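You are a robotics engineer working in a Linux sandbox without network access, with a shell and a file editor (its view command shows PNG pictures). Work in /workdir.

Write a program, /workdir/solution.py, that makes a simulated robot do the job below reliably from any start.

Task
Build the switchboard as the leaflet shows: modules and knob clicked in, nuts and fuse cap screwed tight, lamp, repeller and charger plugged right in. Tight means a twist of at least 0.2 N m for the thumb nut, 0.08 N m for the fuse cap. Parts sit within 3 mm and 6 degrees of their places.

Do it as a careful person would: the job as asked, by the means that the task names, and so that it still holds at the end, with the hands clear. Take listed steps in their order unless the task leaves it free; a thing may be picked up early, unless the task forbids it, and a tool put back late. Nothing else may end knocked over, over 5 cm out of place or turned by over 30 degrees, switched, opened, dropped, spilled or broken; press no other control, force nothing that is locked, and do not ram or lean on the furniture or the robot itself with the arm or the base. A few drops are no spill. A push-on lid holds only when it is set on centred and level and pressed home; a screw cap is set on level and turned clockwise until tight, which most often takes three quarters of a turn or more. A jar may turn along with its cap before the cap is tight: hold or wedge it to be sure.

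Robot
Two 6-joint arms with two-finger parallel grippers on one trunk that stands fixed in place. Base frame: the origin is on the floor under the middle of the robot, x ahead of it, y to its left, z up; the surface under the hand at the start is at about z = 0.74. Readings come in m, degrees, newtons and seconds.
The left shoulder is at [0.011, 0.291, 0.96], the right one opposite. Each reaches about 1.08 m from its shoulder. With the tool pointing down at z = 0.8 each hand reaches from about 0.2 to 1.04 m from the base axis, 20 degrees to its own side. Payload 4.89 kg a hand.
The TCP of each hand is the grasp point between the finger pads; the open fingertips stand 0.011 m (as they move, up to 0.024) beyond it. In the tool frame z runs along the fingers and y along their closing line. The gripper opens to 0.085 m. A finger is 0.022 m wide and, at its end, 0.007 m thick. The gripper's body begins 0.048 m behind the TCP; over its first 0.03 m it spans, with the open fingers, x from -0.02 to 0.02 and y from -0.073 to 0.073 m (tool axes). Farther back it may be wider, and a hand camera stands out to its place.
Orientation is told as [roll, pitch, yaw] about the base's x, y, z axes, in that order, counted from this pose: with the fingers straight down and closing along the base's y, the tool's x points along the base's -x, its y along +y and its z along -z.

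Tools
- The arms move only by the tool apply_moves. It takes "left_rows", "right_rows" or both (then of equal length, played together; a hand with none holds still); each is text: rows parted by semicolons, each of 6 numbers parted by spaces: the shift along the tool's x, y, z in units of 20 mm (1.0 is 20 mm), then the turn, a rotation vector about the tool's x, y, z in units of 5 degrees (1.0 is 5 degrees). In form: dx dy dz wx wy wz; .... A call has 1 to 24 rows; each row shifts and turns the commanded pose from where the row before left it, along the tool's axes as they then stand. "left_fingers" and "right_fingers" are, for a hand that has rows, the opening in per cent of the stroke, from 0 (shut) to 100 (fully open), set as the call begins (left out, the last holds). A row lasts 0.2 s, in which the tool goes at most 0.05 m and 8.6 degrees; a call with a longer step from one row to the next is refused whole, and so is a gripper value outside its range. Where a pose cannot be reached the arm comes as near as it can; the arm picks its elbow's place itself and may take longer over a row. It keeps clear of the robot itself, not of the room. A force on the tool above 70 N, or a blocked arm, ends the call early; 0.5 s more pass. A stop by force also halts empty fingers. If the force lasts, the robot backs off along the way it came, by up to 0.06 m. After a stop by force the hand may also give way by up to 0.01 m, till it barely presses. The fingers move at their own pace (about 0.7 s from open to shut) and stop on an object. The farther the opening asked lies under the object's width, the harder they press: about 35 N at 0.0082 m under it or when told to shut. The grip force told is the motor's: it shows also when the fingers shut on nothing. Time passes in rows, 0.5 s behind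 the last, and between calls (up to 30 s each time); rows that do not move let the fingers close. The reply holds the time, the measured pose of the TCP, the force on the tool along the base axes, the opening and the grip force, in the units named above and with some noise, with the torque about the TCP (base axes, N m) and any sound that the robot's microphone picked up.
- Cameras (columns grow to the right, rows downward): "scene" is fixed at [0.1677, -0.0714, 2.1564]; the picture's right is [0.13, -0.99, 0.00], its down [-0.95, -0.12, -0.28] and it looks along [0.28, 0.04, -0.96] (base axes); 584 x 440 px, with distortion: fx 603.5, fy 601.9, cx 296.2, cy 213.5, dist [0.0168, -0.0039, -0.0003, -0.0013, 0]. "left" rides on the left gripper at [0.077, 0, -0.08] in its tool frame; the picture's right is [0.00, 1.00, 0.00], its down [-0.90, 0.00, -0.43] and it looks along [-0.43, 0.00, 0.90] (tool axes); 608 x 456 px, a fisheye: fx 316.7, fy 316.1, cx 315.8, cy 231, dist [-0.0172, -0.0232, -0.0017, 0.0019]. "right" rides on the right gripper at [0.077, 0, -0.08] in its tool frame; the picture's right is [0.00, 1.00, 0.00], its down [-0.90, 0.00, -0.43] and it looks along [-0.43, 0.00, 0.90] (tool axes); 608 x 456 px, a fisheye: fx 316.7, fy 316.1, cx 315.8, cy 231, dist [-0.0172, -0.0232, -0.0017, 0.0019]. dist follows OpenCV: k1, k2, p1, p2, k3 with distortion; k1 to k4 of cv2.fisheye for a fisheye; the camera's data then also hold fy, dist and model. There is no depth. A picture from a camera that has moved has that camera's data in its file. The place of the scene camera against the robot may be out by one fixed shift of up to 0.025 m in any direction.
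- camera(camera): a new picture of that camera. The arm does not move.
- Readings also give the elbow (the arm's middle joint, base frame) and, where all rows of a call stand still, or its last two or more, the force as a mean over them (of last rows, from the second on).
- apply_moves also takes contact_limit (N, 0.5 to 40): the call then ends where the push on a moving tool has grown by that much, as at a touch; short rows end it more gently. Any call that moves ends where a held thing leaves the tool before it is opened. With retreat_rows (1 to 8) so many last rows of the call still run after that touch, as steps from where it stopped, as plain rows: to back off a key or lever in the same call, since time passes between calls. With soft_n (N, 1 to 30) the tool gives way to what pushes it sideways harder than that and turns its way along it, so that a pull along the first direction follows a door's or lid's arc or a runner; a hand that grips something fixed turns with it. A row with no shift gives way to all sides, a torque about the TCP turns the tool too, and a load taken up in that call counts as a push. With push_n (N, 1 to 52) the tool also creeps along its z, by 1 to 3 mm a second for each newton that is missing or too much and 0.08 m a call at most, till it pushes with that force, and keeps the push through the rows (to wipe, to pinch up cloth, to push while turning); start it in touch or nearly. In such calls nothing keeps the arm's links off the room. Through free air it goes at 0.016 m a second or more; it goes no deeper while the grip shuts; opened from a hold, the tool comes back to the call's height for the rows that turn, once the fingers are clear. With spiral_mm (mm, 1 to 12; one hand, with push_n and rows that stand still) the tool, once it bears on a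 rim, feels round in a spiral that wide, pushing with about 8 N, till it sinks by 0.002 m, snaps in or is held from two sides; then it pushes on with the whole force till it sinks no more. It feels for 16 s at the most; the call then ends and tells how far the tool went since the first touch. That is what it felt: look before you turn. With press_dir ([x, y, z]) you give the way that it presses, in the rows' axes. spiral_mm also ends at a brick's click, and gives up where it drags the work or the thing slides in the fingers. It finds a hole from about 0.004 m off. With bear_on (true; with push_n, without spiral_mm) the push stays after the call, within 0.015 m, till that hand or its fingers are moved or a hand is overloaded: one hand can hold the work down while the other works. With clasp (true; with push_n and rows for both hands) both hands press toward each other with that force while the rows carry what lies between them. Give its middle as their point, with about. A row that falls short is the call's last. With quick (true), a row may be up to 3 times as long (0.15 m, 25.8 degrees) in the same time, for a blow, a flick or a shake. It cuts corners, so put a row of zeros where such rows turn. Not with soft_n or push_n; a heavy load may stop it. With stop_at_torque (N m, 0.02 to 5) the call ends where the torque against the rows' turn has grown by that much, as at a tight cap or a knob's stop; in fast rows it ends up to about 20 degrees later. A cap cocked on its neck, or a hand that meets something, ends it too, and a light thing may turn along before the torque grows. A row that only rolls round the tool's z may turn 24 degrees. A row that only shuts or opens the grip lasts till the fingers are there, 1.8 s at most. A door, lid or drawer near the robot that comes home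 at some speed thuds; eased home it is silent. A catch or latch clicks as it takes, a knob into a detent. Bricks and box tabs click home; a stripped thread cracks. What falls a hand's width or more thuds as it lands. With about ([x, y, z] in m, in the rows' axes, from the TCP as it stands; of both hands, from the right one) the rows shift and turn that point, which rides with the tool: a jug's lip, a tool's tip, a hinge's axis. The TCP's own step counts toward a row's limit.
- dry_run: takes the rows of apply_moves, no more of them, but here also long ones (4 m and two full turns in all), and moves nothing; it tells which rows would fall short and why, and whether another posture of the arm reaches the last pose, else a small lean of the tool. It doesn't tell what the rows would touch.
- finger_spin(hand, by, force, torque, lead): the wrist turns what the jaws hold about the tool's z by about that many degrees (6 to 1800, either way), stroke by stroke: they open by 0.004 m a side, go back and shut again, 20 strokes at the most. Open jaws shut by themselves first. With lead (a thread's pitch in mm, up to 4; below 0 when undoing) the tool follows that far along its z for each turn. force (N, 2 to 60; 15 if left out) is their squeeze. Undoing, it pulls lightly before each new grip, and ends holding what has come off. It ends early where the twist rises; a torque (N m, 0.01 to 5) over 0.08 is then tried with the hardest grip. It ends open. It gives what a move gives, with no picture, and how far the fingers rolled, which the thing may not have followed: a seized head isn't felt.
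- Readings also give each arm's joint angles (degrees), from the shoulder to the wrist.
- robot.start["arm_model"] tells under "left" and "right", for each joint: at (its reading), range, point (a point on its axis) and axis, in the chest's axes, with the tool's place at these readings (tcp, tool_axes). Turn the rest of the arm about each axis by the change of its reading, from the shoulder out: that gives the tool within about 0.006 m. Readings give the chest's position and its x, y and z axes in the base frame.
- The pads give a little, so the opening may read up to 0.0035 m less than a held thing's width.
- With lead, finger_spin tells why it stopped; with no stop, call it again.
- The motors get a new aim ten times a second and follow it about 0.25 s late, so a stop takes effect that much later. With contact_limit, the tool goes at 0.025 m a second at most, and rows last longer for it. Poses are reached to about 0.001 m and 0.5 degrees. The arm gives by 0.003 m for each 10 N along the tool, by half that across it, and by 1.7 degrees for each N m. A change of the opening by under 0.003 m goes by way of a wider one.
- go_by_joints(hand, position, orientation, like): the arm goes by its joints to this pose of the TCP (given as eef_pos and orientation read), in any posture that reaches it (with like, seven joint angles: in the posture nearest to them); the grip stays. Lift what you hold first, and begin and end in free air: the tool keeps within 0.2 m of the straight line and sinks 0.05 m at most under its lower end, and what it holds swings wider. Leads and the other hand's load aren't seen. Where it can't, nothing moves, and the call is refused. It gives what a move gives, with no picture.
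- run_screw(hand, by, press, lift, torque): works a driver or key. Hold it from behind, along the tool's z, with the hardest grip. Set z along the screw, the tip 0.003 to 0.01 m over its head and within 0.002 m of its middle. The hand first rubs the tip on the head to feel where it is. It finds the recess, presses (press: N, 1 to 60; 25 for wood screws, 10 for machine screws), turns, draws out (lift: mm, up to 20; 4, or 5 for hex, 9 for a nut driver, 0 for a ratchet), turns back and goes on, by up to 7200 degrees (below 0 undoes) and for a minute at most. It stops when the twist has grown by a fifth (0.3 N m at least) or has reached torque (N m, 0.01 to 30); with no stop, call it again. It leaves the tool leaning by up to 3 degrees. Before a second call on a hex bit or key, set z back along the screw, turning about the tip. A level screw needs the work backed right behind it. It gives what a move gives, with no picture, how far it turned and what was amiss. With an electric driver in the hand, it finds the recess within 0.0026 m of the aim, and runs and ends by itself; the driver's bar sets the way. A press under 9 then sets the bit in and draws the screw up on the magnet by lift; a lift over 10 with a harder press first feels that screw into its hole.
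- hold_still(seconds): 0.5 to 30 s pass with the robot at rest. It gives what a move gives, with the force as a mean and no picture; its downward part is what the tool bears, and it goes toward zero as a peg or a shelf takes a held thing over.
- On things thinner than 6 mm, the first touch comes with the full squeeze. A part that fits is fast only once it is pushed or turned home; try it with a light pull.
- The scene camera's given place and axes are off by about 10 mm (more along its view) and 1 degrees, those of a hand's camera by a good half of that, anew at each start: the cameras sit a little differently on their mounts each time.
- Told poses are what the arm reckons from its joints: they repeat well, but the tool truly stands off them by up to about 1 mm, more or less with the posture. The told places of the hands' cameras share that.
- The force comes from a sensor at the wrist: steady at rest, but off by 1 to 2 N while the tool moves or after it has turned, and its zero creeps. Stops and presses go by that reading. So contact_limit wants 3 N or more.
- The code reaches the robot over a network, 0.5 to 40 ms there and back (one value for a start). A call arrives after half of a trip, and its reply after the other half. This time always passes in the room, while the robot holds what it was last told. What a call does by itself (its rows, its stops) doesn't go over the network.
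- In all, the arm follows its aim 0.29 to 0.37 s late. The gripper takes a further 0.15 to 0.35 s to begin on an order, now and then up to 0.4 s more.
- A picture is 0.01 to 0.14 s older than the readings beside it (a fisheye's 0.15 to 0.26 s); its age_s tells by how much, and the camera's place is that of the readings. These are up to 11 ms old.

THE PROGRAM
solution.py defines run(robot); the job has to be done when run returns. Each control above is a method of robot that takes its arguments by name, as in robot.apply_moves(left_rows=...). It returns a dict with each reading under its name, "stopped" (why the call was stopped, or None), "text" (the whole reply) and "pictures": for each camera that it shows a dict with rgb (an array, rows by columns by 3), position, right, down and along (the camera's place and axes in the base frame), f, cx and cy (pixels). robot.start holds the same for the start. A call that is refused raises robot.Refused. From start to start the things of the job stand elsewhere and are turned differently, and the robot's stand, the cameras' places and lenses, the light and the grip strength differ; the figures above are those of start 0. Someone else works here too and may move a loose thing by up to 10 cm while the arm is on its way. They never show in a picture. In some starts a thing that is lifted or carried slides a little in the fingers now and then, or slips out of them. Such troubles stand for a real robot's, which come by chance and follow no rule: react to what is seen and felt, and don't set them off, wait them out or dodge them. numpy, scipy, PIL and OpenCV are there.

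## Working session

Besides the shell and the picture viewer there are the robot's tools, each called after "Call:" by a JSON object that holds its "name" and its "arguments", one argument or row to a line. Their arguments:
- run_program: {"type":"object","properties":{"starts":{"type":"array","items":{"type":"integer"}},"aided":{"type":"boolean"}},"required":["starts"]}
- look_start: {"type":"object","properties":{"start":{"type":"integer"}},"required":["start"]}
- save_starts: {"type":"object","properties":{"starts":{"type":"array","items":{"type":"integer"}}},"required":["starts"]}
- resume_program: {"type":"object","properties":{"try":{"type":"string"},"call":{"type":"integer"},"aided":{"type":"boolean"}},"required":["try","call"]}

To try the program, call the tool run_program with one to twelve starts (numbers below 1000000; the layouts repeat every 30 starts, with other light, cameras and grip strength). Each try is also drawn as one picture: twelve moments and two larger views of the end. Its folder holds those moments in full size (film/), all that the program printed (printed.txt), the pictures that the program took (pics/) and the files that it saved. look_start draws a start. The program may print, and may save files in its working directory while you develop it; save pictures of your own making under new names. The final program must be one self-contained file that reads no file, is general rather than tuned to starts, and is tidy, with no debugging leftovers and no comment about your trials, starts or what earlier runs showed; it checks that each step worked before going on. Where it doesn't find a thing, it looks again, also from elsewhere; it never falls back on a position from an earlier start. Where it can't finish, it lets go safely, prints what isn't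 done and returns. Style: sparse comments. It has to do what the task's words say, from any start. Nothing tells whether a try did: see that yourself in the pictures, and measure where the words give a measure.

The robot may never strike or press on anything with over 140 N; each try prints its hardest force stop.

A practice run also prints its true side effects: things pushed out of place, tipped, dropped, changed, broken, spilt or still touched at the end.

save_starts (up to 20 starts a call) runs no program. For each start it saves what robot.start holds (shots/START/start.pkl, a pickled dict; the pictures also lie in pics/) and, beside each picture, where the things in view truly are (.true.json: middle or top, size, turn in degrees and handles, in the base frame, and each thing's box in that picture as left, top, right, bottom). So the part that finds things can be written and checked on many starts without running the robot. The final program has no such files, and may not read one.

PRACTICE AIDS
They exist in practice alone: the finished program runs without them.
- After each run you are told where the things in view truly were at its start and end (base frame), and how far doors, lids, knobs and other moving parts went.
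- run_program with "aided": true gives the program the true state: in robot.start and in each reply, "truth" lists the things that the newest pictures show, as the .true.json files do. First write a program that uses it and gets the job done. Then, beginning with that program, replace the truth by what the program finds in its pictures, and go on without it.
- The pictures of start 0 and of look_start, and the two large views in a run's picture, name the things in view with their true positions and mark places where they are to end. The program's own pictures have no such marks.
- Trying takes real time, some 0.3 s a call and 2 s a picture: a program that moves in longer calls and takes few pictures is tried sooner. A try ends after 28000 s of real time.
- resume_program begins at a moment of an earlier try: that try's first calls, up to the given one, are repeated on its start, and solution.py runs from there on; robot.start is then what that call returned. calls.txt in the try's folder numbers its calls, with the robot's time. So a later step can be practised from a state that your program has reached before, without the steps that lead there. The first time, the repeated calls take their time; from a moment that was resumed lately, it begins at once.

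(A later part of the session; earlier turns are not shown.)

```bash
cd /workdir && cat src/c_vision.py src/cc_find.py
```

```text
# ---------------------------------------------------------------- pictures

# Each colour from shade to glare, against the bench: log R/G, log B/G, log brightness, spreads of the first two.
TONES = {
    BENCH: [(0, -.07, -1, .014, .03), (0, -.02, -.35, .009, .016), (0, 0, .15, .008, .012)],
    WOOD: [(.37, -.5, -1.45, .05, .08), (.31, -.38, -.6, .035, .06), (.29, -.3, -.35, .035, .06),
           (.19, -.08, -.15, .03, .04)],
    WHITE: [(.11, -.15, -.8, .045, .06), (.07, -.02, -.2, .022, .035), (.055, .045, .4, .015, .022),
            (.02, .06, .6, .03, .05)],
    CREAM: [(.125, -.21, -.9, .03, .045), (.11, -.13, -.3, .02, .03), (.08, -.04, .45, .013, .022)],
    DARK: [(.28, -.42, -1.95, .06, .09), (.1, -.15, -1.85, .07, .08), (.03, -.03, -1.45, .04, .05),
           (.04, .01, -.9, .022, .03), (.05, .05, -.1, .013, .02)],
    GREY: [(.18, -.28, -1.4, .07, .09), (.035, 0, -.9, .022, .035), (.025, .055, -.2, .01, .016)],
    RED: [(1.15, -.6, -1.5, .16, .15), (1.2, -.17, -.65, .15, .07), (.6, 0, -.15, .09, .04), (.25, .05, .3, .05, .03)],
    GREEN: [(-.55, -.85, -1.6, .13, .12), (-.66, -.58, -.7, .08, .08), (-.25, -.2, -.1, .06, .06)],
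    BLUE: [(-.4, .3, -1.6, .16, .17), (-.55, .62, -.75, .12, .09), (-.3, .5, -.45, .08, .07), (-.08, .26, 0, .05, .06)],
    SKY: [(-.31, .15, -1, .05, .07), (-.31, .29, .15, .025, .03)],
    YELLOW: [(.22, -1.25, -1, .04, .17), (.19, -1.05, 0, .022, .11), (.13, -.55, .3, .025, .12)],
    BRASS: [(.48, -1.8, -1.2, .13, .35), (.31, -1.2, -.6, .035, .25), (.28, -.95, .2, .035, .13),
            (.05, -.55, .45, .05, .15), (.02, -.12, .62, .03, .07)],
    ORANGE: [(.68, -2.3, -.4, .05, .3), (.65, -.9, -.2, .05, .2), (.55, -.8, -.9, .06, .15), (.35, -.35, .3, .07, .1)],
}


@functools.cache
def colour_table():
    """For each tint and brightness, how much (-1 to 1) it speaks for each colour."""
    u, v, light = np.meshgrid(0.06 * np.sinh((np.arange(96) - 46) / 12), 0.08 * np.sinh((np.arange(96) - 54) / 12),
                              np.arange(32) / 10 - 2.4, indexing='ij', sparse=True)
    density = np.zeros((ANY + 1, 96, 96, 32))
    for colour, knots in TONES.items():
        line = np.concatenate([np.linspace(a, b, 12) for a, b in zip(knots, knots[1:])])
        for u0, v0, light0, du, dv in line:
            density[colour] += (np.exp(-0.5 * ((u - u0) / du) ** 2) / du * np.exp(-0.5 * ((v - v0) / dv) ** 2) / dv
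                                * np.exp(-0.5 * ((light - light0) / 0.2) ** 2) / len(line))
    ground = density[BENCH] + density[WOOD]
    things = density.sum(0) - ground
    against = np.array([density[WOOD] + things, density[BENCH] + things] + [ground + 0.03 * things] * (ANY - 1))
    table = (density - against) / (density + against + 0.3)
    table[ANY] = -0.3 * table[:2].max(0)
    table[WOOD] = np.maximum(table[WOOD], -0.5 - 0.5 * table[BENCH])
    table[DARK] = np.maximum(table[DARK], np.minimum(np.clip(-2 * (light + 0.95), -1, 0.6),
                                                     0.2 - table[[RED, GREEN, BLUE, BRASS]].max(0)))
    return np.moveaxis(table, 0, -1).astype(np.float32)


def sample(image, uv):
    return cv2.remap(image, uv.astype(np.float32), None, cv2.INTER_LINEAR)


class View:
    """A picture from a hand camera."""

    def __init__(self, picture, arm):
        self.arm, self.tool, self.opening = arm, arm.tool.copy(), round(arm.width)
        self.picture, self.rgb = picture, picture['rgb']
        self.focal = np.array([picture['f'], picture['fy']])
        self.middle = np.array([picture['cx'], picture['cy']])
        self.lens = np.r_[picture['dist'][::-1], 1]
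        self.image = cv2.GaussianBlur(self.rgb.astype(np.float32), (0, 0), 0.7)
        self.place()

    def place(self):
        """Takes up the camera's mount, and marks the pixels that neither the lens's rim nor the hand hides."""
        self.pose = self.tool @ self.arm.mount
        self.eye = self.pose[:3, 3]
        free = np.zeros(self.rgb.shape[:2], np.uint8)
        cv2.circle(free, tuple(self.middle.astype(int)), int(self.focal[0]), 1, -1)
        for solid in gripper(self.opening).solids[:-3]:
            free &= ~self.cover(apply(self.tool, solid.edges[:, :3]))
        self.free = cv2.erode(free, np.ones((7, 7), np.uint8), borderValue=0).astype(np.float32)

    def project(self, points):
        q = (points - self.eye) @ self.pose[:3, :3]
        r = np.hypot(q[..., 0], q[..., 1]) + 1e-12
        theta = np.minimum(np.arctan2(r, q[..., 2]), 1.5)
        return q[..., :2] * (theta * np.polyval(self.lens, theta * theta) / r)[..., None] * self.focal + self.middle

    def cover(self, points):
        """The pixels that the hull of some points covers."""
        area = np.zeros(self.rgb.shape[:2], np.uint8)
        points = points[(points - self.eye) @ self.pose[:3, 2] > 0]
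        if len(points):
            cv2.fillConvexPoly(area, cv2.convexHull(self.project(points).round().astype(np.int32)), 1)
        return area

    def rays(self, uv):
        q = (uv - self.middle) / self.focal
        r = theta = norm(q) + 1e-12
        for _ in range(5):
            theta = r / np.polyval(self.lens, theta * theta)
        return np.concatenate([q * (np.sin(theta) / r)[..., None], np.cos(theta)[..., None]], -1) @ self.pose[:3, :3].T

    def votes(self, rgb):
        """How much pixels speak for each colour."""
        level = rgb / self.arm.white.astype(np.float32) + 0.03
        u = np.arcsinh(np.log(level[..., 0] / level[..., 1]) / 0.06) * 12 + 46.5
        v = np.arcsinh(np.log(level[..., 2] / level[..., 1]) / 0.08) * 12 + 54.5
        light = np.log(level.mean(-1)) * 10 + 24.5
        votes = colour_table()[u.clip(0, 95).astype(int), v.clip(0, 95).astype(int), light.clip(0, 31).astype(int)]
        for colour in (WHITE, CREAM, BRASS):
            votes[(rgb[..., 0] > 245) & (rgb[..., 1] > 190), colour] = 0.8
        return votes

    def agreement(self, profile, colours):
        """How well the colours on the two sides of each step suit those of the shape."""
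        votes = self.votes(profile)
        rows = np.arange(len(colours))
        result = 1.0
        for side, own, other in ((votes[:, :-10], *colours.T), (votes[:, 10:], *colours.T[::-1])):
            known = ((own != NOTHING) & (own != ANY))[:, None]
            outside = ((own == NOTHING) & (other != ANY))[:, None]
            result = result * (1 + 0.8 * known * np.minimum(side[rows, :, own], 0)
                               - 0.4 * outside * np.maximum(side[rows, :, other], 0))
        return result


def first_depth(things, eye, rays):
    """How far each ray from eye goes before it meets one of the things."""
    depth = np.full(len(rays), np.inf)
    for thing in things:
        shape, T, to = thing.shape, thing.pose, thing.centre - eye
        near = np.flatnonzero(to @ to - (rays @ to) ** 2 < shape.radius ** 2)
        if len(near):
            depth[near] = np.minimum(depth[near], shape.cast(apply(inverse(T), eye), rays[near] @ T[:3, :3])[0])
    return depth


class Edges:
    """The steps in colour that a view shows across the outline of a shape."""

    def __init__(self, view, shape, T, reach, others):
        index, across, colours = shape.outline(apply(inverse(T), view.eye))
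        points = apply(T, shape.edges[index, :3])
        uv = view.project(points)
        seen = first_depth(others, view.eye, unit(points - view.eye)) > norm(points - view.eye) - 1.5 * MM
        if len(index):
            seen &= sample(view.free, uv[None])[0] > 0.9
        self.count = seen.sum()
        if not self.count:
            return
        index, across, colours, self.points, self.uv = index[seen], across[seen], colours[seen], points[seen], uv[seen]
        slope = np.stack([view.project(self.points + 1e-5 * e) - self.uv for e in np.eye(3)], -1) / 1e-5
        along = np.einsum('nij,nj->ni', slope, shape.edges[index, 3:6] @ T[:3, :3].T)
        self.length = norm(along) * shape.edges[index, 13]
        along = unit(along)
        normal = along[:, ::-1] * (-1, 1)
        normal *= np.sign(np.einsum('ni,nij,nj->n', normal, slope, across @ T[:3, :3].T))[:, None]
        self.slope = np.einsum('ni,nij->nj', normal, slope)
        self.index, self.normal = index, normal

        steps = np.arange(-reach - 2.5, reach + 2.6, 0.5)
        line = self.uv[:, None] + steps[:, None] * normal[:, None]
        profile = sum(sample(view.image, line + k * along[:, None]) for k in (-1.2, 0, 1.2)) / 3
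        change = norm(profile[:, 5:-3] - profile[:, 3:-5])
        before, here, after = change[:, :-2], change[:, 1:-1], change[:, 2:]
        floor = 2.0 + 0.025 * profile[:, 5:-5].mean(-1)
        strength = (here >= before) * (here > after) * here ** 2 / (here ** 2 + floor ** 2) * (here > 0.6 * floor)
        strength *= sample(view.free, line[:, 5:-5]) * view.agreement(profile, colours)
        offset = steps[5:-5] + 0.25 * (before - after) / np.minimum(before - 2 * here + after, -1e-6)
        best = np.argsort(-strength, 1)[:, :5]
        self.strength = np.take_along_axis(strength, best, 1)
        self.offset = np.take_along_axis(offset, best, 1) * (self.strength > 0)


def fit(shape, start, views, spread, reaches=(8, 4, 3), others=(), axes=None, mount=False):
    """Draws a shape's outline onto the edges in the views.

    spread tells how far the start may be off (mm and degrees, along axes). With mount, the camera's
    turn about the TCP is fitted too. Gives the pose and the share of the outline that lies on edges.
    """
    T = start.copy()
    frame = np.kron(np.eye(2), np.eye(3) if axes is None else axes[:3, :3])
    scale = np.r_[np.array(spread[:3]) * MM, np.radians(spread[3:])]
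    rest = [0.01 if mount else 1e-8] * 3 + [0.4 * MM if len(views) > 1 else 1e-8] * (3 * len(views))
    prior = np.diag(1 / np.r_[scale, rest] ** 2)
    prior[:6, :6] = frame @ prior[:6, :6] @ frame.T
    total, support = np.zeros(len(prior)), 0.0
    for reach in reaches:
        centre = apply(T, shape.centre)
        found, rows = [], []
        for i, view in enumerate(views):
            sway = slice(9 + 3 * i, 12 + 3 * i)
            e = Edges(view, shape, shift(*total[sway]) @ T, reach, others)
            if e.count:
                J = np.zeros((e.count, len(prior)))
                J[:, :3] = J[:, sway] = e.slope
                J[:, 3:6] = np.cross(e.points - centre, e.slope)
                J[:, 6:9] = -np.cross(e.points - view.tool[:3, 3], e.slope) @ view.tool[:3, :3]
                found.append(e)
                rows.append(J)
        if sum(e.count for e in found) < 8:
            return T, 0.0
        J = np.concatenate(rows)
        offset, strength, length = (np.concatenate([getattr(e, name) for e in found])
                                    for name in ('offset', 'strength', 'length'))
        x = np.zeros(len(prior))
        for blur in np.geomspace(reach / 2, max(0.6, reach / 8), 10):
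            pull = strength * np.exp(-0.5 * ((offset - (J @ x)[:, None]) / blur) ** 2)
            hold = pull.sum(1) + 1e-9
            weight = hold / (hold + 0.25) * length / (2 * blur ** 2)
            x = np.linalg.solve(J.T @ (J * weight[:, None]) + prior,
                                J.T @ (weight * (pull * offset).sum(1) / hold) - prior @ total)
        total += x
        T = shift(*x[:3]) @ about(centre, pose(rotation(x[3:6]))) @ T
        close = strength * np.exp(-0.5 * (offset - (J @ x)[:, None]) ** 2)
        support = length @ close.max(1) / length.sum()
        if mount:
            views[0].arm.mount = pose(rotation(x[6:9])) @ views[0].arm.mount
            for view in views:
                view.place()
    return T, support


def find_fingers(views):
    """Shifts the camera's mount till the open fingers stand where the mean of the views shows them."""
    arm = views[0].arm
    mean = copy.copy(views[0])
    mean.image = np.mean([view.image for view in views], 0)
    mean.free = np.ones_like(mean.free)
    solids = gripper(STROKE).solids
    pads = Shape([Solid(s.corners / MM, ANY, crease=80) for s in solids[:2]])
    index, across, colours = gripper(STROKE).outline(arm.mount[:3, 3])
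    rim = (colours.min(1) == NOTHING) & (gripper(STROKE).owner[index] < 2)
    points = gripper(STROKE).edges[index[rim], :3]
    outward = across[rim] * np.where(colours[rim, 1:] == NOTHING, 1.2, -1.2) * MM
    shifts = np.array(list(itertools.product(np.arange(-24, 25, 1.5) * MM, repeat=3)))[::2]
    light = np.minimum(mean.image.mean(-1), 0.7 * np.median(mean.image))
    inside, outside = (sample(light, mean.project(apply(mean.tool, points + s * outward + shifts[:, None])))
                       for s in SIDES)
    T = mean.tool @ shift(*shifts[(outside - inside).sum(1).argmax()])
    T, _ = fit(pads, T, [mean], (3, 3, 3, 1e-3, 1e-3, 1e-3), (6, 4, 3, 3), [Thing(Kind('hand', DARK, solids[2:]), T)])
    arm.mount = inverse(T) @ mean.tool @ arm.mount
    for view in views:
        view.place()


def bench_colour(views):
    """The commonest dull colour at the height of the bench."""
    spots = np.stack(np.meshgrid(np.arange(0.3, 0.9, 0.005), np.arange(-0.5, 0.4, 0.005), BENCH_Z), -1)[:, :, 0]
    pixels = []
    for view in views:
        uv = view.project(spots)
        pixels.append(sample(cv2.blur(view.image, (5, 5)), uv)[sample(view.free, uv) > 0.9] + 1)
    pixels = np.concatenate(pixels)
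    tint = np.log(pixels[:, ::2] / pixels[:, 1:2])
    bins = np.arange(-0.35, 0.2, 0.01)
    counts = ndimage.gaussian_filter(np.histogram2d(*tint.T, (bins, bins))[0], 1)
    peak = bins[list(np.unravel_index(counts.argmax(), counts.shape))] + 0.005
    alike = norm(tint - peak) < 0.03
    return np.insert(np.exp(tint[alike].mean(0)), 1, 1) * np.median(pixels[alike, 1])


# ---------------------------------------------------------------- finding things

def plane(xs, ys, z):
    return np.stack(np.broadcast_arrays(np.asarray(xs)[:, None], ys, z), -1)


def beyond_tray(things, points):
    """How far points lie outside the tray's outline; below 0 inside it."""
    return min(((np.abs(apply(inverse(t.pose), points)) - t.shape.solids[0].high)[..., :2].max(-1)
                for t in things if t.kind is TRAY), default=np.ones(np.shape(points)[:-1]))


def on_ground(things, points, floor=0.0):
    """Points set down on the bench or the tray, or on a floor so high above the bench."""
    points = np.array(points)
    points[..., 2] = BENCH_Z + np.maximum(floor, TRAY_THICK * MM * (beyond_tray(things, points) < 0))
    return points


def best_views(views, point, count):
    """The views that show a point from near by and from high enough."""
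    ring = point + 0.015 * np.array([EX, -EX, EY, -EY])
    merits = [(sample(v.free, v.project(ring)[None]).mean() - 0.4) * (unit(v.eye - point)[2] - 0.4) ** 0.5
              / norm(v.eye - point) if unit(v.eye - point)[2] > 0.5 else 0 for v in views]
    return [views[i] for i in np.argsort(merits)[::-1][:count] if merits[i] > 0]


def unexplained(view, things):
    """The pixels of a view that none of the things accounts for."""
    taken = np.zeros(view.free.shape, np.uint8)
    for thing in things:
        for solid in thing.shape.solids * (thing.kind is not TRAY):
            rows, columns = np.nonzero(view.cover(apply(thing.pose, solid.edges[:, :3])))
            if thing.kind is LEAFLET:
                same = np.isfinite(first_depth([thing], view.eye, view.rays(np.c_[columns, rows])))
            else:
                same = view.votes(view.image[rows, columns])[:, solid.colour] > -0.5
            taken[rows[same], columns[same]] = 1
    return view.free * (1 - cv2.dilate(taken, np.ones((3, 3), np.uint8)))


def likely_spots(kinds, views, masks, xs, ys, floor, count):
    """Where the views show most of these kinds' colours."""
    kind = min(kinds, key=lambda k: k.shape.radius)
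    colours = list({c for k in kinds for c in k.skin_colours} - {WOOD, WHITE, DARK, ANY} | {kind.colour})
    size = kind.shape.radius * (0.45 if kind.large else 0.25) / (xs[1] - xs[0])
    spots = plane(xs, ys, BENCH_Z + floor + 0.004 + min(0.03, 0.8 * kind.shape.corners[:, 2].max()))
    total, weight = 0.0, 0.02
    for view in views:
        uv = view.project(spots)
        share = unit(view.eye - spots)[..., 2] ** 6
        total += share * sample(masks[view], uv) * view.votes(sample(view.image, uv))[..., colours].max(-1).clip(0)
        weight += share * sample(view.free, uv)
    level = ndimage.gaussian_filter(total / weight, size)
    peaks = (level == ndimage.maximum_filter(level, int(3 * size) + 2)) & (level > (0.06 if kind.large else 0.15))
    return spots[peaks][np.argsort(-level[peaks])[:count]]


def match(kind, poses, views, masks, spot, span):
    """Slides each pose of a kind about a spot on the ground. Gives its best sum of votes (mm2) and place."""
    steps = int(span / kind.cell)
    points = np.einsum('oij,pj->opi', poses[:, :3, :3], kind.skin, optimize=True) + poses[:, None, :3, 3]
    origin = spot - EZ * points[0, :, 2].min()
    middle = origin[2]
    points = (points + origin).astype(np.float32)
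    colours = np.unique(kind.skin_colours)
    scores = 0.0
    for view in views:
        eye = view.eye.astype(np.float32)
        scale = np.float32(middle - eye[2]) / np.minimum(points[..., 2] - eye[2], 0.55 * (middle - eye[2]))
        cells = np.rint((eye[:2] - spot[:2] + (points[..., :2] - eye[:2]) * scale[..., None]) / kind.cell).astype(int)
        half = min(np.abs(cells).max(), 40)
        size = 2 * half + 1
        cells = cells.clip(-half, half) + half
        nearest = np.zeros(len(poses) * size * size, int)
        np.maximum.at(nearest, ((np.arange(len(poses))[:, None] * size + cells[..., 0]) * size + cells[..., 1]).ravel(),
                      ((scale * 1e5).astype(int) * 16 + kind.skin_colours).ravel())
        stencils = (nearest.reshape(len(poses), 1, -1) % 16 == colours[:, None]).astype(np.float32)
        line = np.arange(-half - steps, half + steps + 1) * kind.cell
        uv = view.project(plane(spot[0] + line, spot[1] + line, middle))
        votes = view.votes(sample(view.image, uv))[..., colours] * sample(masks[view], uv)[..., None]
        windows = np.lib.stride_tricks.sliding_window_view(votes, (size, size), (0, 1))
        scores += stencils.reshape(len(poses), -1) @ windows.reshape((2 * steps + 1) ** 2, -1).T
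    places = (np.array(np.divmod(scores.argmax(1), 2 * steps + 1)).T - steps) * kind.cell
    return [(score * (kind.cell / MM) ** 2 / len(views), shift(*place) @ shift(*origin) @ T)
            for score, place, T in zip(scores.max(1), places, poses)]


def judge(thing, views, others):
    """The sum (mm2 a view) and the mean of the votes for a thing's colours where it should show."""
    if thing.kind is FUSE:
        axis = apply(thing.pose, np.outer(np.arange(2, 25, 2), EZ) * MM)[None]
        speck, free = np.concatenate([[sample(m, v.project(axis))[0] for m in specks(v, others)] for v in views], 1)
        return speck @ free, speck @ free / (free.sum() + 1)
    total = area = 0.0
    for view in views:
        reach = norm(thing.centre - view.eye)
        uv = view.project(apply(thing.pose, thing.kind.skin))
        low, high = uv.min(0).clip(0, view.free.shape[::-1]), uv.max(0).clip(0, view.free.shape[::-1])
        pitch = max(1.0, np.sqrt(np.prod(high - low) / (12000 if thing.kind.large else 2500)))
        uv = plane(*(np.arange(a, b + pitch, pitch) for a, b in zip(low, high)), 0)[..., :2]
        free = sample(view.free, uv) > 0.9
        rays, votes = view.rays(uv[free]), view.votes(sample(view.image, uv)[free])
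        depth, which, _ = thing.shape.cast(apply(inverse(thing.pose), view.eye), rays @ thing.pose[:3, :3])
        hit = np.flatnonzero(which >= 0)
        hit = hit[first_depth([t for t in others if t.kind is not TRAY], view.eye, rays[hit]) > depth[hit] + MM]
        colours = np.full(free.shape, NOTHING)
        colours[free] = thing.shape.colours[which]
        mixed = ndimage.maximum_filter(colours, 3) > ndimage.minimum_filter(colours, 3, mode='constant', cval=NOTHING)
        sizes = np.where(mixed[free][hit], 0.3, 1) * (pitch * reach / view.focal[0] / MM) ** 2
        total += votes[hit, colours[free][hit]] @ sizes
        area += sizes.sum()
    return total / len(views), total / (area + 20)


def refine(thing, views, others, reaches=(8, 5, 3), spread=(4, 4, 3, 6, 6, 8)):
    """Fits a thing to the views, and notes how well it does."""
    thing.pose, thing.support = fit(thing.shape, thing.pose, views, spread, reaches, others)
    total, thing.likeness = judge(thing, views, others)
    thing.merit = total * (0.2 + thing.support)
    return thing


def plausible(thing):
    return min(thing.likeness, thing.support) > 0.35 and thing.likeness + thing.support > 1.05


def tell_from_twin(thing, views, others):
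    """Turns a thing round if its few telling marks speak for that."""
    def edges(T):
        found = [e for view in views if (e := Edges(view, thing.shape, T, 3, others)).count]
        return sum(e.length @ ((e.strength * np.exp(-0.25 * e.offset ** 2)).max(1) - 0.3) for e in found)

    def dark_mouth(T):
        rim, total = thing.shape.solids[-1].corners, 0.0
        for view in views:
            facing = T[:3, 2] @ unit(T[:3, 3] - view.eye)
            uv = view.project(apply(T, [0.6 * rim, rim + 1.3 * MM * unit(rim)]))
            if facing > 0.2 and sample(view.free, uv).min() > 0.9:
                inner, outer = sample(view.image, uv).mean(-1) + 3
                total += facing * (np.log(np.percentile(outer, 30) / np.percentile(inner, 20)) - 0.22)
        return total

    if thing.kind.twin is not None:
        thing.pose = max(thing.pose, thing.pose @ thing.kind.twin, key=dark_mouth if thing.kind in (KNOB, CAP) else edges)


def guesses(kinds, views, masks, others, spot, span, floor):
    """The things of these kinds that might be near a spot, the likeliest first."""
    large = kinds[0].large
    views = best_views(views, spot, 5 if large else 4)
    if not views:
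        return []
    spot = on_ground(others, spot, floor)
    rough = []
    for kind in kinds:
        for poses in kind.rests:
            found = sorted(match(kind, poses, views, masks, spot, span), key=lambda f: -f[0])
            other = [f for f in found if abs(wrap(gap(f[1], found[0][1])[1], 180 if len(poses) < 24 else 360)) > 50]
            rough += [(score, Thing(kind, T)) for score, T in found[:1] + other[:1]]
    rough.sort(key=lambda r: -r[0])
    style = ((20, 12, 6, 3), (10, 10, 8, 4, 4, 4)) if large else ()
    fine = [refine(thing, views, others, *style) for score, thing in rough[:7] if score > 0.7 * rough[0][0] > 0]
    return sorted(fine, key=lambda t: -t.merit)


def find(kinds, views, others, low, high, floor=0.0):
    """Looks all over the views for one thing of each listed kind."""
    def lines(pitch):
        return [np.arange(a + 0.01, b - 0.01, pitch) for a, b in zip(low, high)]

    wanted, found = list(kinds), []
    for colour in (CREAM, GREY, WOOD, RED, GREEN, YELLOW, BRASS, WHITE, BLUE, DARK):
        tried = []
        while group := list(dict.fromkeys(k for k in wanted if k.colour == colour)):
            masks = {view: unexplained(view, others + found) for view in views}
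            count = sum(k.colour == colour for k in wanted) + 4
            pitch, span = (0.008, 0.1) if group[0].large else (0.004, 0.025)
            spots = [s for s in likely_spots(group, views, masks, *lines(pitch), floor, count)
                     if all(norm(s - t) > 0.006 for t in tried)]
            tried += spots
            things = [t for spot in spots for t in guesses(group, views, masks, others + found, spot, span, floor)]
            before = len(found)
            for thing in sorted(filter(plausible, things), key=lambda t: -t.merit):
                inside = min(np.r_[thing.centre[:2] - low, high - thing.centre[:2]]) > 0.015
                if thing.kind in wanted and inside and not any(overlap(thing, t) for t in others + found):
                    wanted.remove(thing.kind)
                    found.append(thing)
            if len(found) == before:
                break
    if FUSE in wanted:
        found += find_fuse(views, others + found, *lines(0.0015), floor)[:1]
    return found


def overlap(a, b):
    return b.kind is not TRAY and (b.shape.distance(apply(inverse(b.pose) @ a.pose, a.kind.skin)) < 0).mean() > 0.1


def specks(view, things):
    """How much each pixel is grey and unlike all round it, and which pixels no known thing covers."""
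    level = np.log(view.image / view.arm.white.astype(np.float32) + 0.03)
    light, warmth = level.mean(-1), cv2.GaussianBlur(level[..., 0] - level[..., 1], (0, 0), 1)
    looks = np.array([light / 0.1, warmth / 0.02])
    radius = 0.014 * view.focal[0] / (view.eye[2] - BENCH_Z)
    ring = [np.roll(looks, (round(radius * np.cos(a)), round(radius * np.sin(a))), (1, 2)) - looks
            for a in np.arange(24) * np.pi / 12]
    contrast = np.inf
    for a, b in zip(ring, ring[1:] + ring[:1]):
        share = np.clip((a * (a - b)).sum(0) / (((a - b) ** 2).sum(0) + 1e-6), 0, 1)
        contrast = np.minimum(contrast, ((a + share * (b - a)) ** 2).sum(0))
    grey = (np.abs(warmth - 0.08) < 0.17) & (light > -1.2)
    uv = plane(*(np.arange(0.5, size, 2) for size in light.shape), 0)[..., 1::-1]
    rays = view.rays(uv.reshape(-1, 2))
    height = view.eye[2] + rays[:, 2] * np.minimum(first_depth(things, view.eye, rays), 9)
    covered = cv2.resize((height > BENCH_Z + 10 * MM).reshape(uv.shape[:2]).astype(np.uint8), light.shape[::-1])
    return contrast / (contrast + 1) * grey, view.free * (1 - cv2.dilate(covered, np.ones((5, 5), np.uint8)))


def find_fuse(views, others, xs, ys, floor):
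    """The places where the specks of all views line up as a standing or lying fuse, the likeliest first."""
    maps = [specks(view, [t for t in others if not (floor and t.seat is not None)]) for view in views]
    feet = on_ground(others, plane(xs, ys, 0), floor)

    def layer(height):
        total = weight = 0.0
        for view, (speck, free) in zip(views, maps):
            uv = view.project(feet + height * MM * EZ)
            share = sample(free, uv) * unit(view.eye - feet)[..., 2].clip(0.45, 0.8) ** 4
            total, weight = total + share * sample(speck, uv), weight + share
        level = (total / (weight + 0.4)).astype(np.float32)
        return level - cv2.GaussianBlur(level, (0, 0), 8 * MM / (xs[1] - xs[0]))

    layers = [layer(height) for height in (3, 10, 17, 24)]
    poses, scores = [np.eye(4)], [np.mean(layers, 0)]
    for yaw in range(0, 180, 15):
        poses.append(shift(z=3 * MM) @ turn(EZ, yaw) @ turn(EY, 90) @ shift(*-FUSE.shape.centre))
        along = [ndimage.shift(layers[0], poses[-1][:2, 2] * step * MM / (xs[1] - xs[0]), order=1)
                 for step in (-19, 19, -10, -5, 0, 5, 10)]
        scores.append(np.mean(along[2:], 0) - np.mean(along[:2], 0).clip(0))
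    best = np.max(scores, 0)
    peaks = np.argwhere((best == ndimage.maximum_filter(best, 15)) & (best > 0.15))
    found = []
    for i, j in sorted(peaks, key=lambda p: -best[tuple(p)])[:12]:
        fuse = Thing(FUSE, shift(*feet[i, j]) @ poses[np.argmax([s[i, j] for s in scores])])
        room = min(t.shape.distance(apply(inverse(t.pose), fuse.centre)) for t in others if t.kind is not TRAY)
        if room > 0:
            fuse.pose, fuse.support = fit(fuse.shape, fuse.pose, best_views(views, fuse.centre, 4),
                                          (2, 2, 1, 1, 1, 5), (4, 3), others)
            fuse.merit = best[i, j] * min(fuse.support, 0.75) ** 2 * min(1, 0.5 + room / 0.04)
            found.append(fuse)
    return sorted(found, key=lambda t: -t.merit)


def seen_votes(views, points, colour):
    """The mean vote of the views for a colour at each point, and whether any of them shows it."""
    total = weight = 0.0
    for view in views:
        uv = view.project(points)
        share = sample(view.free, uv) * unit(view.eye - points)[..., 2] ** 2
        total, weight = total + share * view.votes(sample(view.image, uv))[..., colour], weight + share
    return total / (weight + 0.02), weight > 0.1


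def find_leaflet(views, others):
    """Slides the leaflet's white margin over the bench."""
    foot = [(-72, y, 10) for y in np.linspace(-205, 205, 16)]
    margin = foot + [(-75 + 0.577 * z, s * 206, z + 6) for z in (15, 35, 55, 75) for s in SIDES]
    around = [(-88, y, 0) for _, y, _ in foot] + [(x, s * 222, 0) for x in (-75, -70, -65) for s in SIDES]
    spots = plane(np.arange(0.6, 1.15, 0.004), np.arange(-0.4, 0.4, 0.005), BENCH_Z).reshape(-1, 1, 3)
    score = sum(seen_votes(views, spots + np.array(points) * MM, colour)[0].sum(1)
                for points, colour in ((margin, WHITE), (around, BENCH)))
    leaflet = Thing(LEAFLET, shift(*spots[score.argmax(), 0]))
    return refine(leaflet, views, others, (12, 6, 3), (10, 10, 0.3, 0.1, 0.1, 3))


def bench_ends(views, low, high):
    """Draws in the limits of the bench to where the views show it to end in the dark."""
    lines = [np.arange(a - 0.03, b + 0.03, 0.003) for a, b in zip(low, high)]
    dark, seen = seen_votes(views, plane(*lines, BENCH_Z), DARK)
    low, high = low.copy(), high.copy()
    for axis, line in enumerate(lines):
        beyond = line[((dark > 0) & seen).sum(1 - axis) > 0.6 * seen.sum(1 - axis) + 10]
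        low[axis] = beyond[beyond < line.mean()].max(initial=low[axis])
        high[axis] = beyond[beyond > line.mean()].min(initial=high[axis])
    return low, high
```

```bash
cd /workdir && cat src/d_arm.py src/e_plan.py
```

```text
# ---------------------------------------------------------------- arms

DOWN = pose(np.diag([-1.0, 1.0, -1.0]))
LENS_AXIS = unit(np.array([-0.4304, 0, 0.9026]))
MOUNT = pose(np.array([EY, np.cross(LENS_AXIS, EY), LENS_AXIS]).T, (0.07697, 0, -0.0797))
STROKE = 85.3


def tool_at(point, yaw=0.0, lean=0.0):
    """A tool pose; lean tips the fingers toward the way that yaw faces."""
    return shift(*point) @ turn(EZ, yaw) @ turn(EY, -lean) @ DOWN


def camera_at(point, yaw, dip):
    """The tool pose that puts the camera at point, looking dip degrees below the horizon."""
    return tool_at(point, yaw, 64.5 - dip) @ shift(*-MOUNT[:3, 3])


def camera_on(target, distance, yaw, dip):
    return camera_at(target, yaw, dip) @ shift(*-distance * LENS_AXIS)


def split_lean(T):
    """The rotation vector that leans a downward tool to T, and the yaw that remains."""
    axis = np.cross(-EZ, T[:3, 2])
    lean = unit(axis) * np.radians(angle(-EZ, T[:3, 2]))
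    return lean, heading(rotation(-lean) @ -T[:3, 0])


class Arm:
    def __init__(self, robot, name):
        self.robot, self.name = robot, name
        model = robot.start['arm_model'][name]
        points = np.array(model['point']) + robot.start['chest position']
        side = np.array(model['axis'][1])
        flat = points - np.outer((points - points[0]) @ side, side)
        self.base = points[0]
        self.offsets = (points[[3, 4, 6]] - points[0]) @ side
        self.upper, self.fore = norm(flat[3] - flat[1]), norm(flat[4] - flat[3])
        self.wrist = abs((points[6] - points[5]) @ model['axis'][5])
        self.hand = abs((np.array(model['tcp']) - model['point'][5]) @ model['axis'][6])
        self.white = np.full(3, 120.0)
        self.held = self.hold = self.taken_from = self.lost = None
        self.clicked = False
        self.read(robot.start)
        picture = robot.start['pictures'][name]
        axes = Rotation.from_matrix(np.array([picture['right'], picture['down'], picture['along']]).T)
        self.mount = inverse(self.tool) @ pose(axes.as_matrix(), picture['position'])
        self.aim = self.tool.copy()

    def read(self, reply):
        self.reply = reply
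        angles = Rotation.from_euler('xyz', reply[self.name + '_orientation'], degrees=True)
        self.tool = pose(angles.as_matrix(), reply[self.name + '_eef_pos']) @ DOWN
        self.width = reply[self.name + '_grip_width'] / MM
        self.roll = reply[self.name + '_joint angles'][6]
        for sound in re.findall('snap|click|pop', ' '.join(re.findall('heard:.*', reply['text']))):
            self.clicked = sound != 'pop'
        return reply

    def look(self):
        return View(self.robot.camera(camera=self.name)['pictures'][self.name], self)

    def posture(self, T):
        """The wrist's roll and balls (x, y, z, radius) round the arm's links, or None if out of reach."""
        z = T[:3, 2]
        wrist = T[:3, 3] - self.hand * z
        span = wrist - self.base
        if norm(span[:2]) < 0.25:
            return None
        a = np.arctan2(span[1], span[0]) - np.arcsin(self.offsets[2] / norm(span[:2]))
        ahead, side = np.array([np.cos(a), np.sin(a), 0]), np.array([-np.sin(a), np.cos(a), 0])
        axis = unit(np.cross(z, side))
        end = wrist - self.wrist * axis - self.offsets[2] * side
        reach = norm(end - self.base)
        if not 0.17 < reach < self.upper + self.fore - 0.006 or abs(z @ side) > 0.9:
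            return None
        rise = np.arcsin((end - self.base)[2] / reach) + np.arccos(
            (self.upper ** 2 + reach ** 2 - self.fore ** 2) / (2 * self.upper * reach))
        elbow = self.base + self.upper * (np.cos(rise) * ahead + np.sin(rise) * EZ)
        outward = -np.sign(self.offsets[2]) * side
        balls = [(*wrist - 0.02 * z, 0.056), (*wrist - (self.wrist + 0.02) * axis, 0.056),
                 (*end + 0.012 * outward, 0.056), ((*(elbow + end) / 2, 0.045)), (*elbow, 0.062)]
        return np.degrees(np.arctan2(np.cross(axis, T[:3, 0]) @ z, -axis @ T[:3, 0])), np.array(balls)

    def drawn_in(self, T):
        """A pose, shifted a little if it is just too far or too near for the arm."""
        inward = unit((self.base - T[:3, 3] + self.hand * T[:3, 2]) * (1, 1, 0))
        shifted = (shift(*mm * MM * inward) @ T for mm in sorted(range(-60, 61, 2), key=abs))
        return next(filter(self.posture, shifted), T)

    def send(self, path, opening=None, **options):
        """Plays a list of poses, one a row. Tells whether it got through without a stop."""
        if opening is not None:
            options[self.name + '_fingers'] = float(np.clip(100 * opening / STROKE, 0, 100))
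        for first in range(0, len(path), 24):
            poses = [self.aim] + path[first:first + 24]
            steps = [inverse(a) @ b for a, b in zip(poses, poses[1:])]
            rows = [np.r_[s[:3, 3] / 0.02, np.degrees(rotvec(s)) / 5] for s in steps]
            options[self.name + '_rows'] = ';'.join(' '.join(f'{v:.6f}' for v in row) for row in rows)
            stopped = self.read(self.robot.apply_moves(**options))['stopped']
            self.aim = poses[-1]
            if stopped and "row's line" in stopped:
                line = poses[-1][:3, 3] - poses[0][:3, 3]
                share = (self.tool - poses[0])[:3, 3] @ line / max(line @ line, 1e-9)
                self.aim = blend(poses[0], poses[-1], np.clip(share, 0, 1))
                if gap(self.aim, self.tool)[0] > 2 * MM or gap(self.aim, self.tool)[1] > 1:
                    self.aim = self.tool.copy()
            elif stopped or 'the measured one' in self.reply['text']:
                self.aim = self.tool.copy()
            if self.held and self.width < 3:
                self.held, self.lost = None, self.held
                raise Trouble(f'the {self.lost.kind.name} slipped out')
            if stopped:
                return False
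        return True

    @staticmethod
    def line(start, goal, step=0.04):
        distance, degrees = gap(start, goal)
        count = int(max(distance / step, degrees / 8)) + 1
        return [blend(start, goal, (i + 1) / count) for i in range(count)]

    def sweep(self, start, goal, step=0.04):
        """Like line, but the wrist turns the way that its range allows."""
        (lean_a, yaw_a), (lean_b, yaw_b) = split_lean(start), split_lean(goal)
        change = wrap(yaw_b - yaw_a)
        ends = self.posture(start), self.posture(goal)
        if ends[0] and ends[1]:
            change += 360 * round((ends[1][0] - ends[0][0] - change) / 360)
        degrees = abs(change) + np.degrees(norm(lean_b - lean_a))
        count = int(max(gap(start, goal)[0] / step, degrees / 8.4)) + 1
        return [pose(rotation(lean_a + s * (lean_b - lean_a)), start[:3, 3] + s * (goal - start)[:3, 3])
                @ turn(EZ, yaw_a + s * change) @ DOWN for s in np.arange(1, count + 1) / count]

    def move(self, goal, step=0.02, opening=None, **options):
        return self.send(self.line(self.aim, goal, step), opening, **options)

    def rest(self):
        """A yielding call, after which the commanded pose is the measured one."""
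        self.send([self.aim], soft_n=30)
        self.aim = self.tool.copy()

    def settle(self, goal):
        """Calls move the tool by whole mm and half degrees; this takes the nearest such step to goal."""
        self.rest()
        for _ in range(2):
            miss = inverse(self.tool) @ goal
            if np.abs(miss[:3, 3]).max() > 0.6 * MM or np.degrees(np.abs(rotvec(miss))).max() > 0.35:
                self.send(self.line(self.aim, goal, 0.004) + [goal], soft_n=30)
                self.aim = self.tool.copy()

    def fingers(self, opening):
        self.send([self.aim] * 3, opening)

    def lift(self, mm):
        self.aim = self.tool.copy()
        if not self.move(self.drawn_in(up(self.aim, mm)), 0.008):
            raise Trouble(self.reply['stopped'])
        self.aim = self.tool.copy()

    def press(self, force, turn_by=0, **options):
        """Pushes straight down."""
        path = self.line(self.aim, self.aim @ turn(EZ, turn_by))
        self.send(path + path[-1:] * 4, push_n=force, press_dir=(-self.aim[2, :3]).tolist(), **options)
        self.aim = self.tool.copy()


# ---------------------------------------------------------------- room to move

@functools.cache
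def hand_balls(width, slack):
    """Balls (x, y, z, radius) that fill the hand as it opens from width by slack a side, with some to spare."""
    balls = []
    for opening in {width, min(width + 2 * slack, STROKE), min(width + 3.4 * slack, STROKE)}:
        for i, solid in enumerate(gripper(opening).solids[:None if opening == width else 10]):
            pitch, radius = (3.5, 0.4) if i in (0, 1, 2, 6) else (7, 2.5) if i < 11 else (11, 5)
            points = np.r_[Shape([solid]).skin(pitch * MM)[0], solid.corners]
            points[:, 0] *= 1 + 0.5 * slack * MM / np.abs(points[:, 0]).max()
            balls.append(np.c_[points, np.full(len(points), radius * MM)])
    return np.concatenate(balls)


def moved(T, balls):
    return np.c_[apply(T, balls[:, :3]), balls[:, 3]]


def lean_cost(T):
    return (np.degrees(np.arccos(np.clip(-T[..., 2, 2], -1, 1))) / 55) ** 2 + (T[..., 2, 1] / 0.4) ** 2


def roll_cost(posture):
    return (posture[0] / 250) ** 2


LYING = [turn(axis, side * 90) for axis in (EY, EX) for side in SIDES]
Plan = collections.namedtuple('Plan', 'cost grasp slack place leaving_slack')


class Grasp:
    """A tool pose in a thing's own frame, with the fingertips depth mm beyond the origin of T."""

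    def __init__(self, T, depth, width, cost):
        self.width, self.cost = width, cost
        self.pose = T @ shift(z=(depth - finger_tip(width)) * MM)


@functools.cache
def grasps(kind, to_fit):
    """The ways to take a thing; to_fit leaves those that also do for fitting it."""
    if kind is GRID:
        return [Grasp(tool_at((x * MM, y * MM, 0), yaw + half), 1, width, cost) for half in (0, 180)
                for x, y, yaw, width, cost in ((0, 27, 90, 50, 0.0), (39, 0, 0, 27, 0.3), (48, 0, 0, 27, 0.4))]
    if kind is COVER:
        return [Grasp(tool_at(12.5 * MM * EZ, yaw), 0, 8, 0) for yaw in (0, 180)]
    size_x, size_y, z0, z1, tips = kind.block
    found = [Grasp(tool_at(tips * MM * EZ, yaw), 0, size_x if yaw % 180 else size_y, 0)
             for yaw in range(0, 360, 90 if kind.period else 15)]
    if to_fit and kind in (NUT, CAP):
        return found
    most = 180 if not to_fit else 60 if kind in (FUSE, *PLUGS) else 20
    middle = shift(z=(z0 + z1) / 2 * MM)
    for yaw in range(0, 360, 90 if kind.period else 30):
        length, width = (size_y, size_x) if yaw % 180 else (size_x, size_y)
        found += pinches(middle @ turn(EZ, yaw), length * bool(kind.period), width, z1 - z0,
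                         most if kind.period or yaw % 180 == 0 else 20, to_fit)
    if not to_fit and kind in (KNOB, CAP, *PLUGS):
        length = round(np.ptp(kind.shape.corners[:, 2]) / MM)
        for side in SIDES:
            found += pinches(shift(*kind.shape.centre) @ turn(EX, 90 * side), 6, length, 6, 180, False, 0.8)
    return found


def pinches(middle, length, width, height, most, to_fit, cost=0.0):
    """Leaning grasps on two faces of this length and height. Those that sway only do for shifting a thing."""
    face = plane(np.linspace(-length, length, 9) / 2, np.linspace(-height, height, 9) / 2, 0).reshape(-1, 3)[:, [0, 2, 1]]
    offsets = (0, length / 4, -length / 4) if length > 30 and not to_fit else (0,)
    rises = (0, 8) if height > 20 else (0,)
    for lean, offset, rise in itertools.product(range(-most, min(most + 1, 180), 10), offsets, rises):
        on_pad = apply(inverse(tool_at((offset, 0, rise), 0, lean)), face)
        T = middle @ tool_at((offset * MM, 0, rise * MM), 0, lean)
        for depth in (10, 7, 4, 1.5, -1, -5)[:6 - to_fit]:
            share = np.mean((np.abs(on_pad[:, 0]) < 11) & (on_pad[:, 2] < depth))
            if share > 0.13:
                total = cost + 0.3 / share + (abs(offset) + rise) / 20
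                yield Grasp(T, depth, width, total)
                for sway in (-14, -7, 7, 14) if not (to_fit or offset or rise) and 1 < depth < 10 else ():
                    yield Grasp(T @ turn(EX, sway), depth, width + 2, total + 0.3 + abs(sway) / 20)


@functools.lru_cache(1)
def joined(parts):
    return Kind('box', CREAM, [Solid(apply(np.frombuffer(seat).reshape(4, 4), s.corners) / MM, s.colour, pitch=4, faint=s.faint)
                               for kind, seat in parts for s in kind.shape.solids], 360)


class Bench:
    """What is known to stand on the bench and round it."""

    def __init__(self):
        self.things = []
        self.low, self.high = np.array([0.2, -0.7]), np.array([1.1, 0.6])

    def but(self, *things):
        return [t for t in self.things if t not in things]

    def the(self, kind):
        return next((t for t in self.things if t.kind is kind), None)

    def loose(self):
        return [t for t in self.things if t.seat is None and t.kind not in (TRAY, LEAFLET)]

    def assembly(self):
        """The box with all that is fitted, as one thing."""
        fitted = tuple((t.kind, t.seat.tobytes()) for t in self.things if t.seat is not None)
        return Thing(joined(fitted), self.the(BOX).pose)

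    def move_box(self, T):
        for thing in self.things:
            if thing.seat is not None:
                thing.pose = T @ thing.seat

    def clearance(self, balls, things, enough=0.03):
        """How far balls keep off the bench, the things, and the walls behind its far and right edges."""
        points, radii = balls[:, :3], balls[:, 3]
        least = min(enough, (np.minimum.reduce([points[:, 2] - BENCH_Z, points[:, 1] - self.low[1] + 0.015,
                                                self.high[0] + 0.015 - points[:, 0]]) - radii).min())
        low, high = points.min(0), points.max(0)
        for thing in things:
            if least > -2 * MM and norm(thing.centre.clip(low, high) - thing.centre) < thing.shape.radius + radii.max() + least:
                local = apply(inverse(thing.pose), points)
                near = (np.maximum(thing.shape.corners.min(0) - local, local - thing.shape.corners.max(0)).max(1)
                        < radii + least)
                if near.any():
                    least = min(least, (thing.shape.distance(local[near]) - radii[near]).min())
        return least

    def strain(self, arm, T, balls, things, margin=0.0):
        """How awkward a tool pose is, or None where the arm can't take it."""
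        posture = arm.posture(T)
        if not posture or abs(posture[0]) > 162:
            return None
        if any(self.clearance(b, things, margin + MM) <= margin for b in (posture[1], moved(T, balls))):
            return None
        return roll_cost(posture)

    def ways(self, arm, T, width, slacks, things, margin=0.0):
        """The strain and the widest slack with which the hand gets down to a pose."""
        best = None
        for i, slack in reversed(list(enumerate(slacks))):
            balls = hand_balls(width, slack)
            strain = self.strain(arm, T, balls, things, margin)
            if strain is None or any(self.strain(arm, up(T, z), balls, things, margin) is None for z in (15, 40)):
                break
            best = strain + 0.25 * i ** 2, slack
        return best

    def best_place(self, arm, grasp, places, things):
        """The cost, the place and the slack with which a grasped thing is best let go."""
        tools = [place @ grasp.pose for place in places]
        options = sorted((lean_cost(T) + roll_cost(posture), i) for i, T in enumerate(tools)
                         if T[2, 2] < 0 and (posture := arm.posture(T)))
        best = (np.inf, None, None)
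        for cost, i in options:
            if cost + 0.01 < best[0] and (way := self.ways(arm, tools[i], grasp.width, (3, 1.6), things)):
                best = min(best, (lean_cost(tools[i]) + way[0], places[i], way[1]), key=lambda b: b[0])
        return best

    def plans(self, arm, thing, starts, places, to_fit):
        """For each pose that a thing may start from, the best way to one of the places, or None."""
        others, choices = self.but(thing), grasps(thing.kind, to_fit)
        leaving = functools.cache(lambda grasp: self.best_place(arm, grasp, places, others))
        poses = np.array([g.pose for g in choices])
        own = np.array([g.cost + 0.25 * thing.tried[:-1].count(g) for g in choices])
        least = own + lean_cost(np.array(places)[:, None] @ poses).min(0)
        for start in starts:
            best, costs = Plan(6.0, *[None] * 4), least + lean_cost(start @ poses)
            for i in np.argsort(costs):
                grasp, T = choices[i], start @ poses[i]
                if costs[i] + 0.05 < best.cost and (way := self.ways(arm, T, grasp.width, (6, 4, 2.5, 1.5), others)):
                    cost, place, slack = leaving(grasp)
                    cost += own[i] + lean_cost(T) + way[0]
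                    if cost < best.cost:
                        best = Plan(cost, grasp, way[1], place, slack)
            yield best if best.grasp else None

    def plan(self, arm, thing, places, to_fit):
        return next(self.plans(arm, thing, [thing.pose], places, to_fit)) if places else None

    def stops(self, arm, thing, rests):
        """Poses in which a thing can be set down on the freest flat spot before an arm."""
        others = self.but(thing)
        handy = np.array([arm.base[0] + 0.55, 0.8 * arm.base[1], BENCH_Z])
        spots = on_ground(others, handy + plane(*[np.arange(-0.22, 0.23, 0.01)] * 2, 0).reshape(-1, 3))
        room = np.minimum(np.abs(beyond_tray(others, spots)) * 2, (spots[:, 1] - self.low[1]) / 2.5)
        for other in others:
            local = apply(inverse(other.pose), spots + 0.01 * EZ)
            for solid in other.shape.solids[other.kind is TRAY:]:
                room = np.minimum(room, solid.distance(local) * (0.6 if other.kind in (BOX, LEAFLET) else 1))
        spot = spots[(room.clip(0, 0.08) - 0.08 * norm(spots - handy)).argmax()]
        poses = [turn(EZ, yaw) @ rest @ shift(*-thing.shape.centre) for rest in rests for yaw in range(0, 360, 30)]
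        return [shift(*spot - EZ * Thing(thing.kind, T).foot) @ T for T in poses]

    def detour(self, arm, thing, places):
        """A way to set a thing down so that it is easier to bring to one of the places."""
        lying = self.stops(arm, thing, LYING if thing.kind.period else LYING[:2])
        if thing.kind in (FUSE, *PLUGS):
            costs = np.array([p.cost if p else np.inf for p in self.plans(arm, thing, lying, places, True)])
            good = [T for T, cost in zip(lying, costs) if cost < costs.min() + 0.6]
        else:
            good = self.stops(arm, thing, [np.eye(4)])
        return self.plan(arm, thing, good, False) or self.plan(arm, thing, lying, False)

    def aside(self, arm, thing):
        """A way to set a thing down out of the way."""
        return self.plan(arm, thing, self.stops(arm, thing, LYING if thing.kind in PLUGS else [np.eye(4)]), False)

    def refuge(self, arm):
        """A place and a slack for setting down what an arm holds, as it lies in the fingers."""
        thing, grasp = arm.held, Grasp(inverse(arm.hold), finger_tip(round(arm.width)), round(arm.width), 0)
        choices = [] if thing.kind.large else [LYING] if thing.kind in PLUGS else [[np.eye(4)], LYING]
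        for rests in choices:
            _, place, slack = self.best_place(arm, grasp, self.stops(arm, thing, rests), self.but(thing))
            if slack:
                return place, slack
        return arm.taken_from, 3

    def route(self, arm, goal, opening):
        """Up, across and down, as low as is clear."""
        balls = hand_balls(round(max(arm.width, opening)), 0)
        if arm.held:
            skin = apply(arm.hold, arm.held.kind.skin[::3])
            balls = np.r_[balls, np.c_[skin, np.full(len(skin), 2 * MM)]]
        things = self.but(arm.held)
        middle = tool_at((arm.base[0] + 0.5, arm.base[1] * 0.7, BENCH_Z))
        for stops, height in itertools.product(([], [middle]), BENCH_Z + np.arange(0.09, 0.3, 0.03)):
            high = [arm.drawn_in(shift(z=max(0, height - moved(T, balls)[:, 2].min())) @ T)
                    for T in (arm.aim, *stops, goal)]
            across = [arm.drawn_in(T) for a, b in zip(high, high[1:]) for T in arm.sweep(a, b, 0.03 if arm.held else 0.04)]
            if all((p := arm.posture(T)) and self.clearance(p[1], things) > 0
                   and self.clearance(moved(T, balls), things) > 0.01 for T in across):
                return arm.line(arm.aim, high[0], 0.025) + across + arm.line(high[-1], goal, 0.025)
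        raise Trouble('no clear way for the arm')
```

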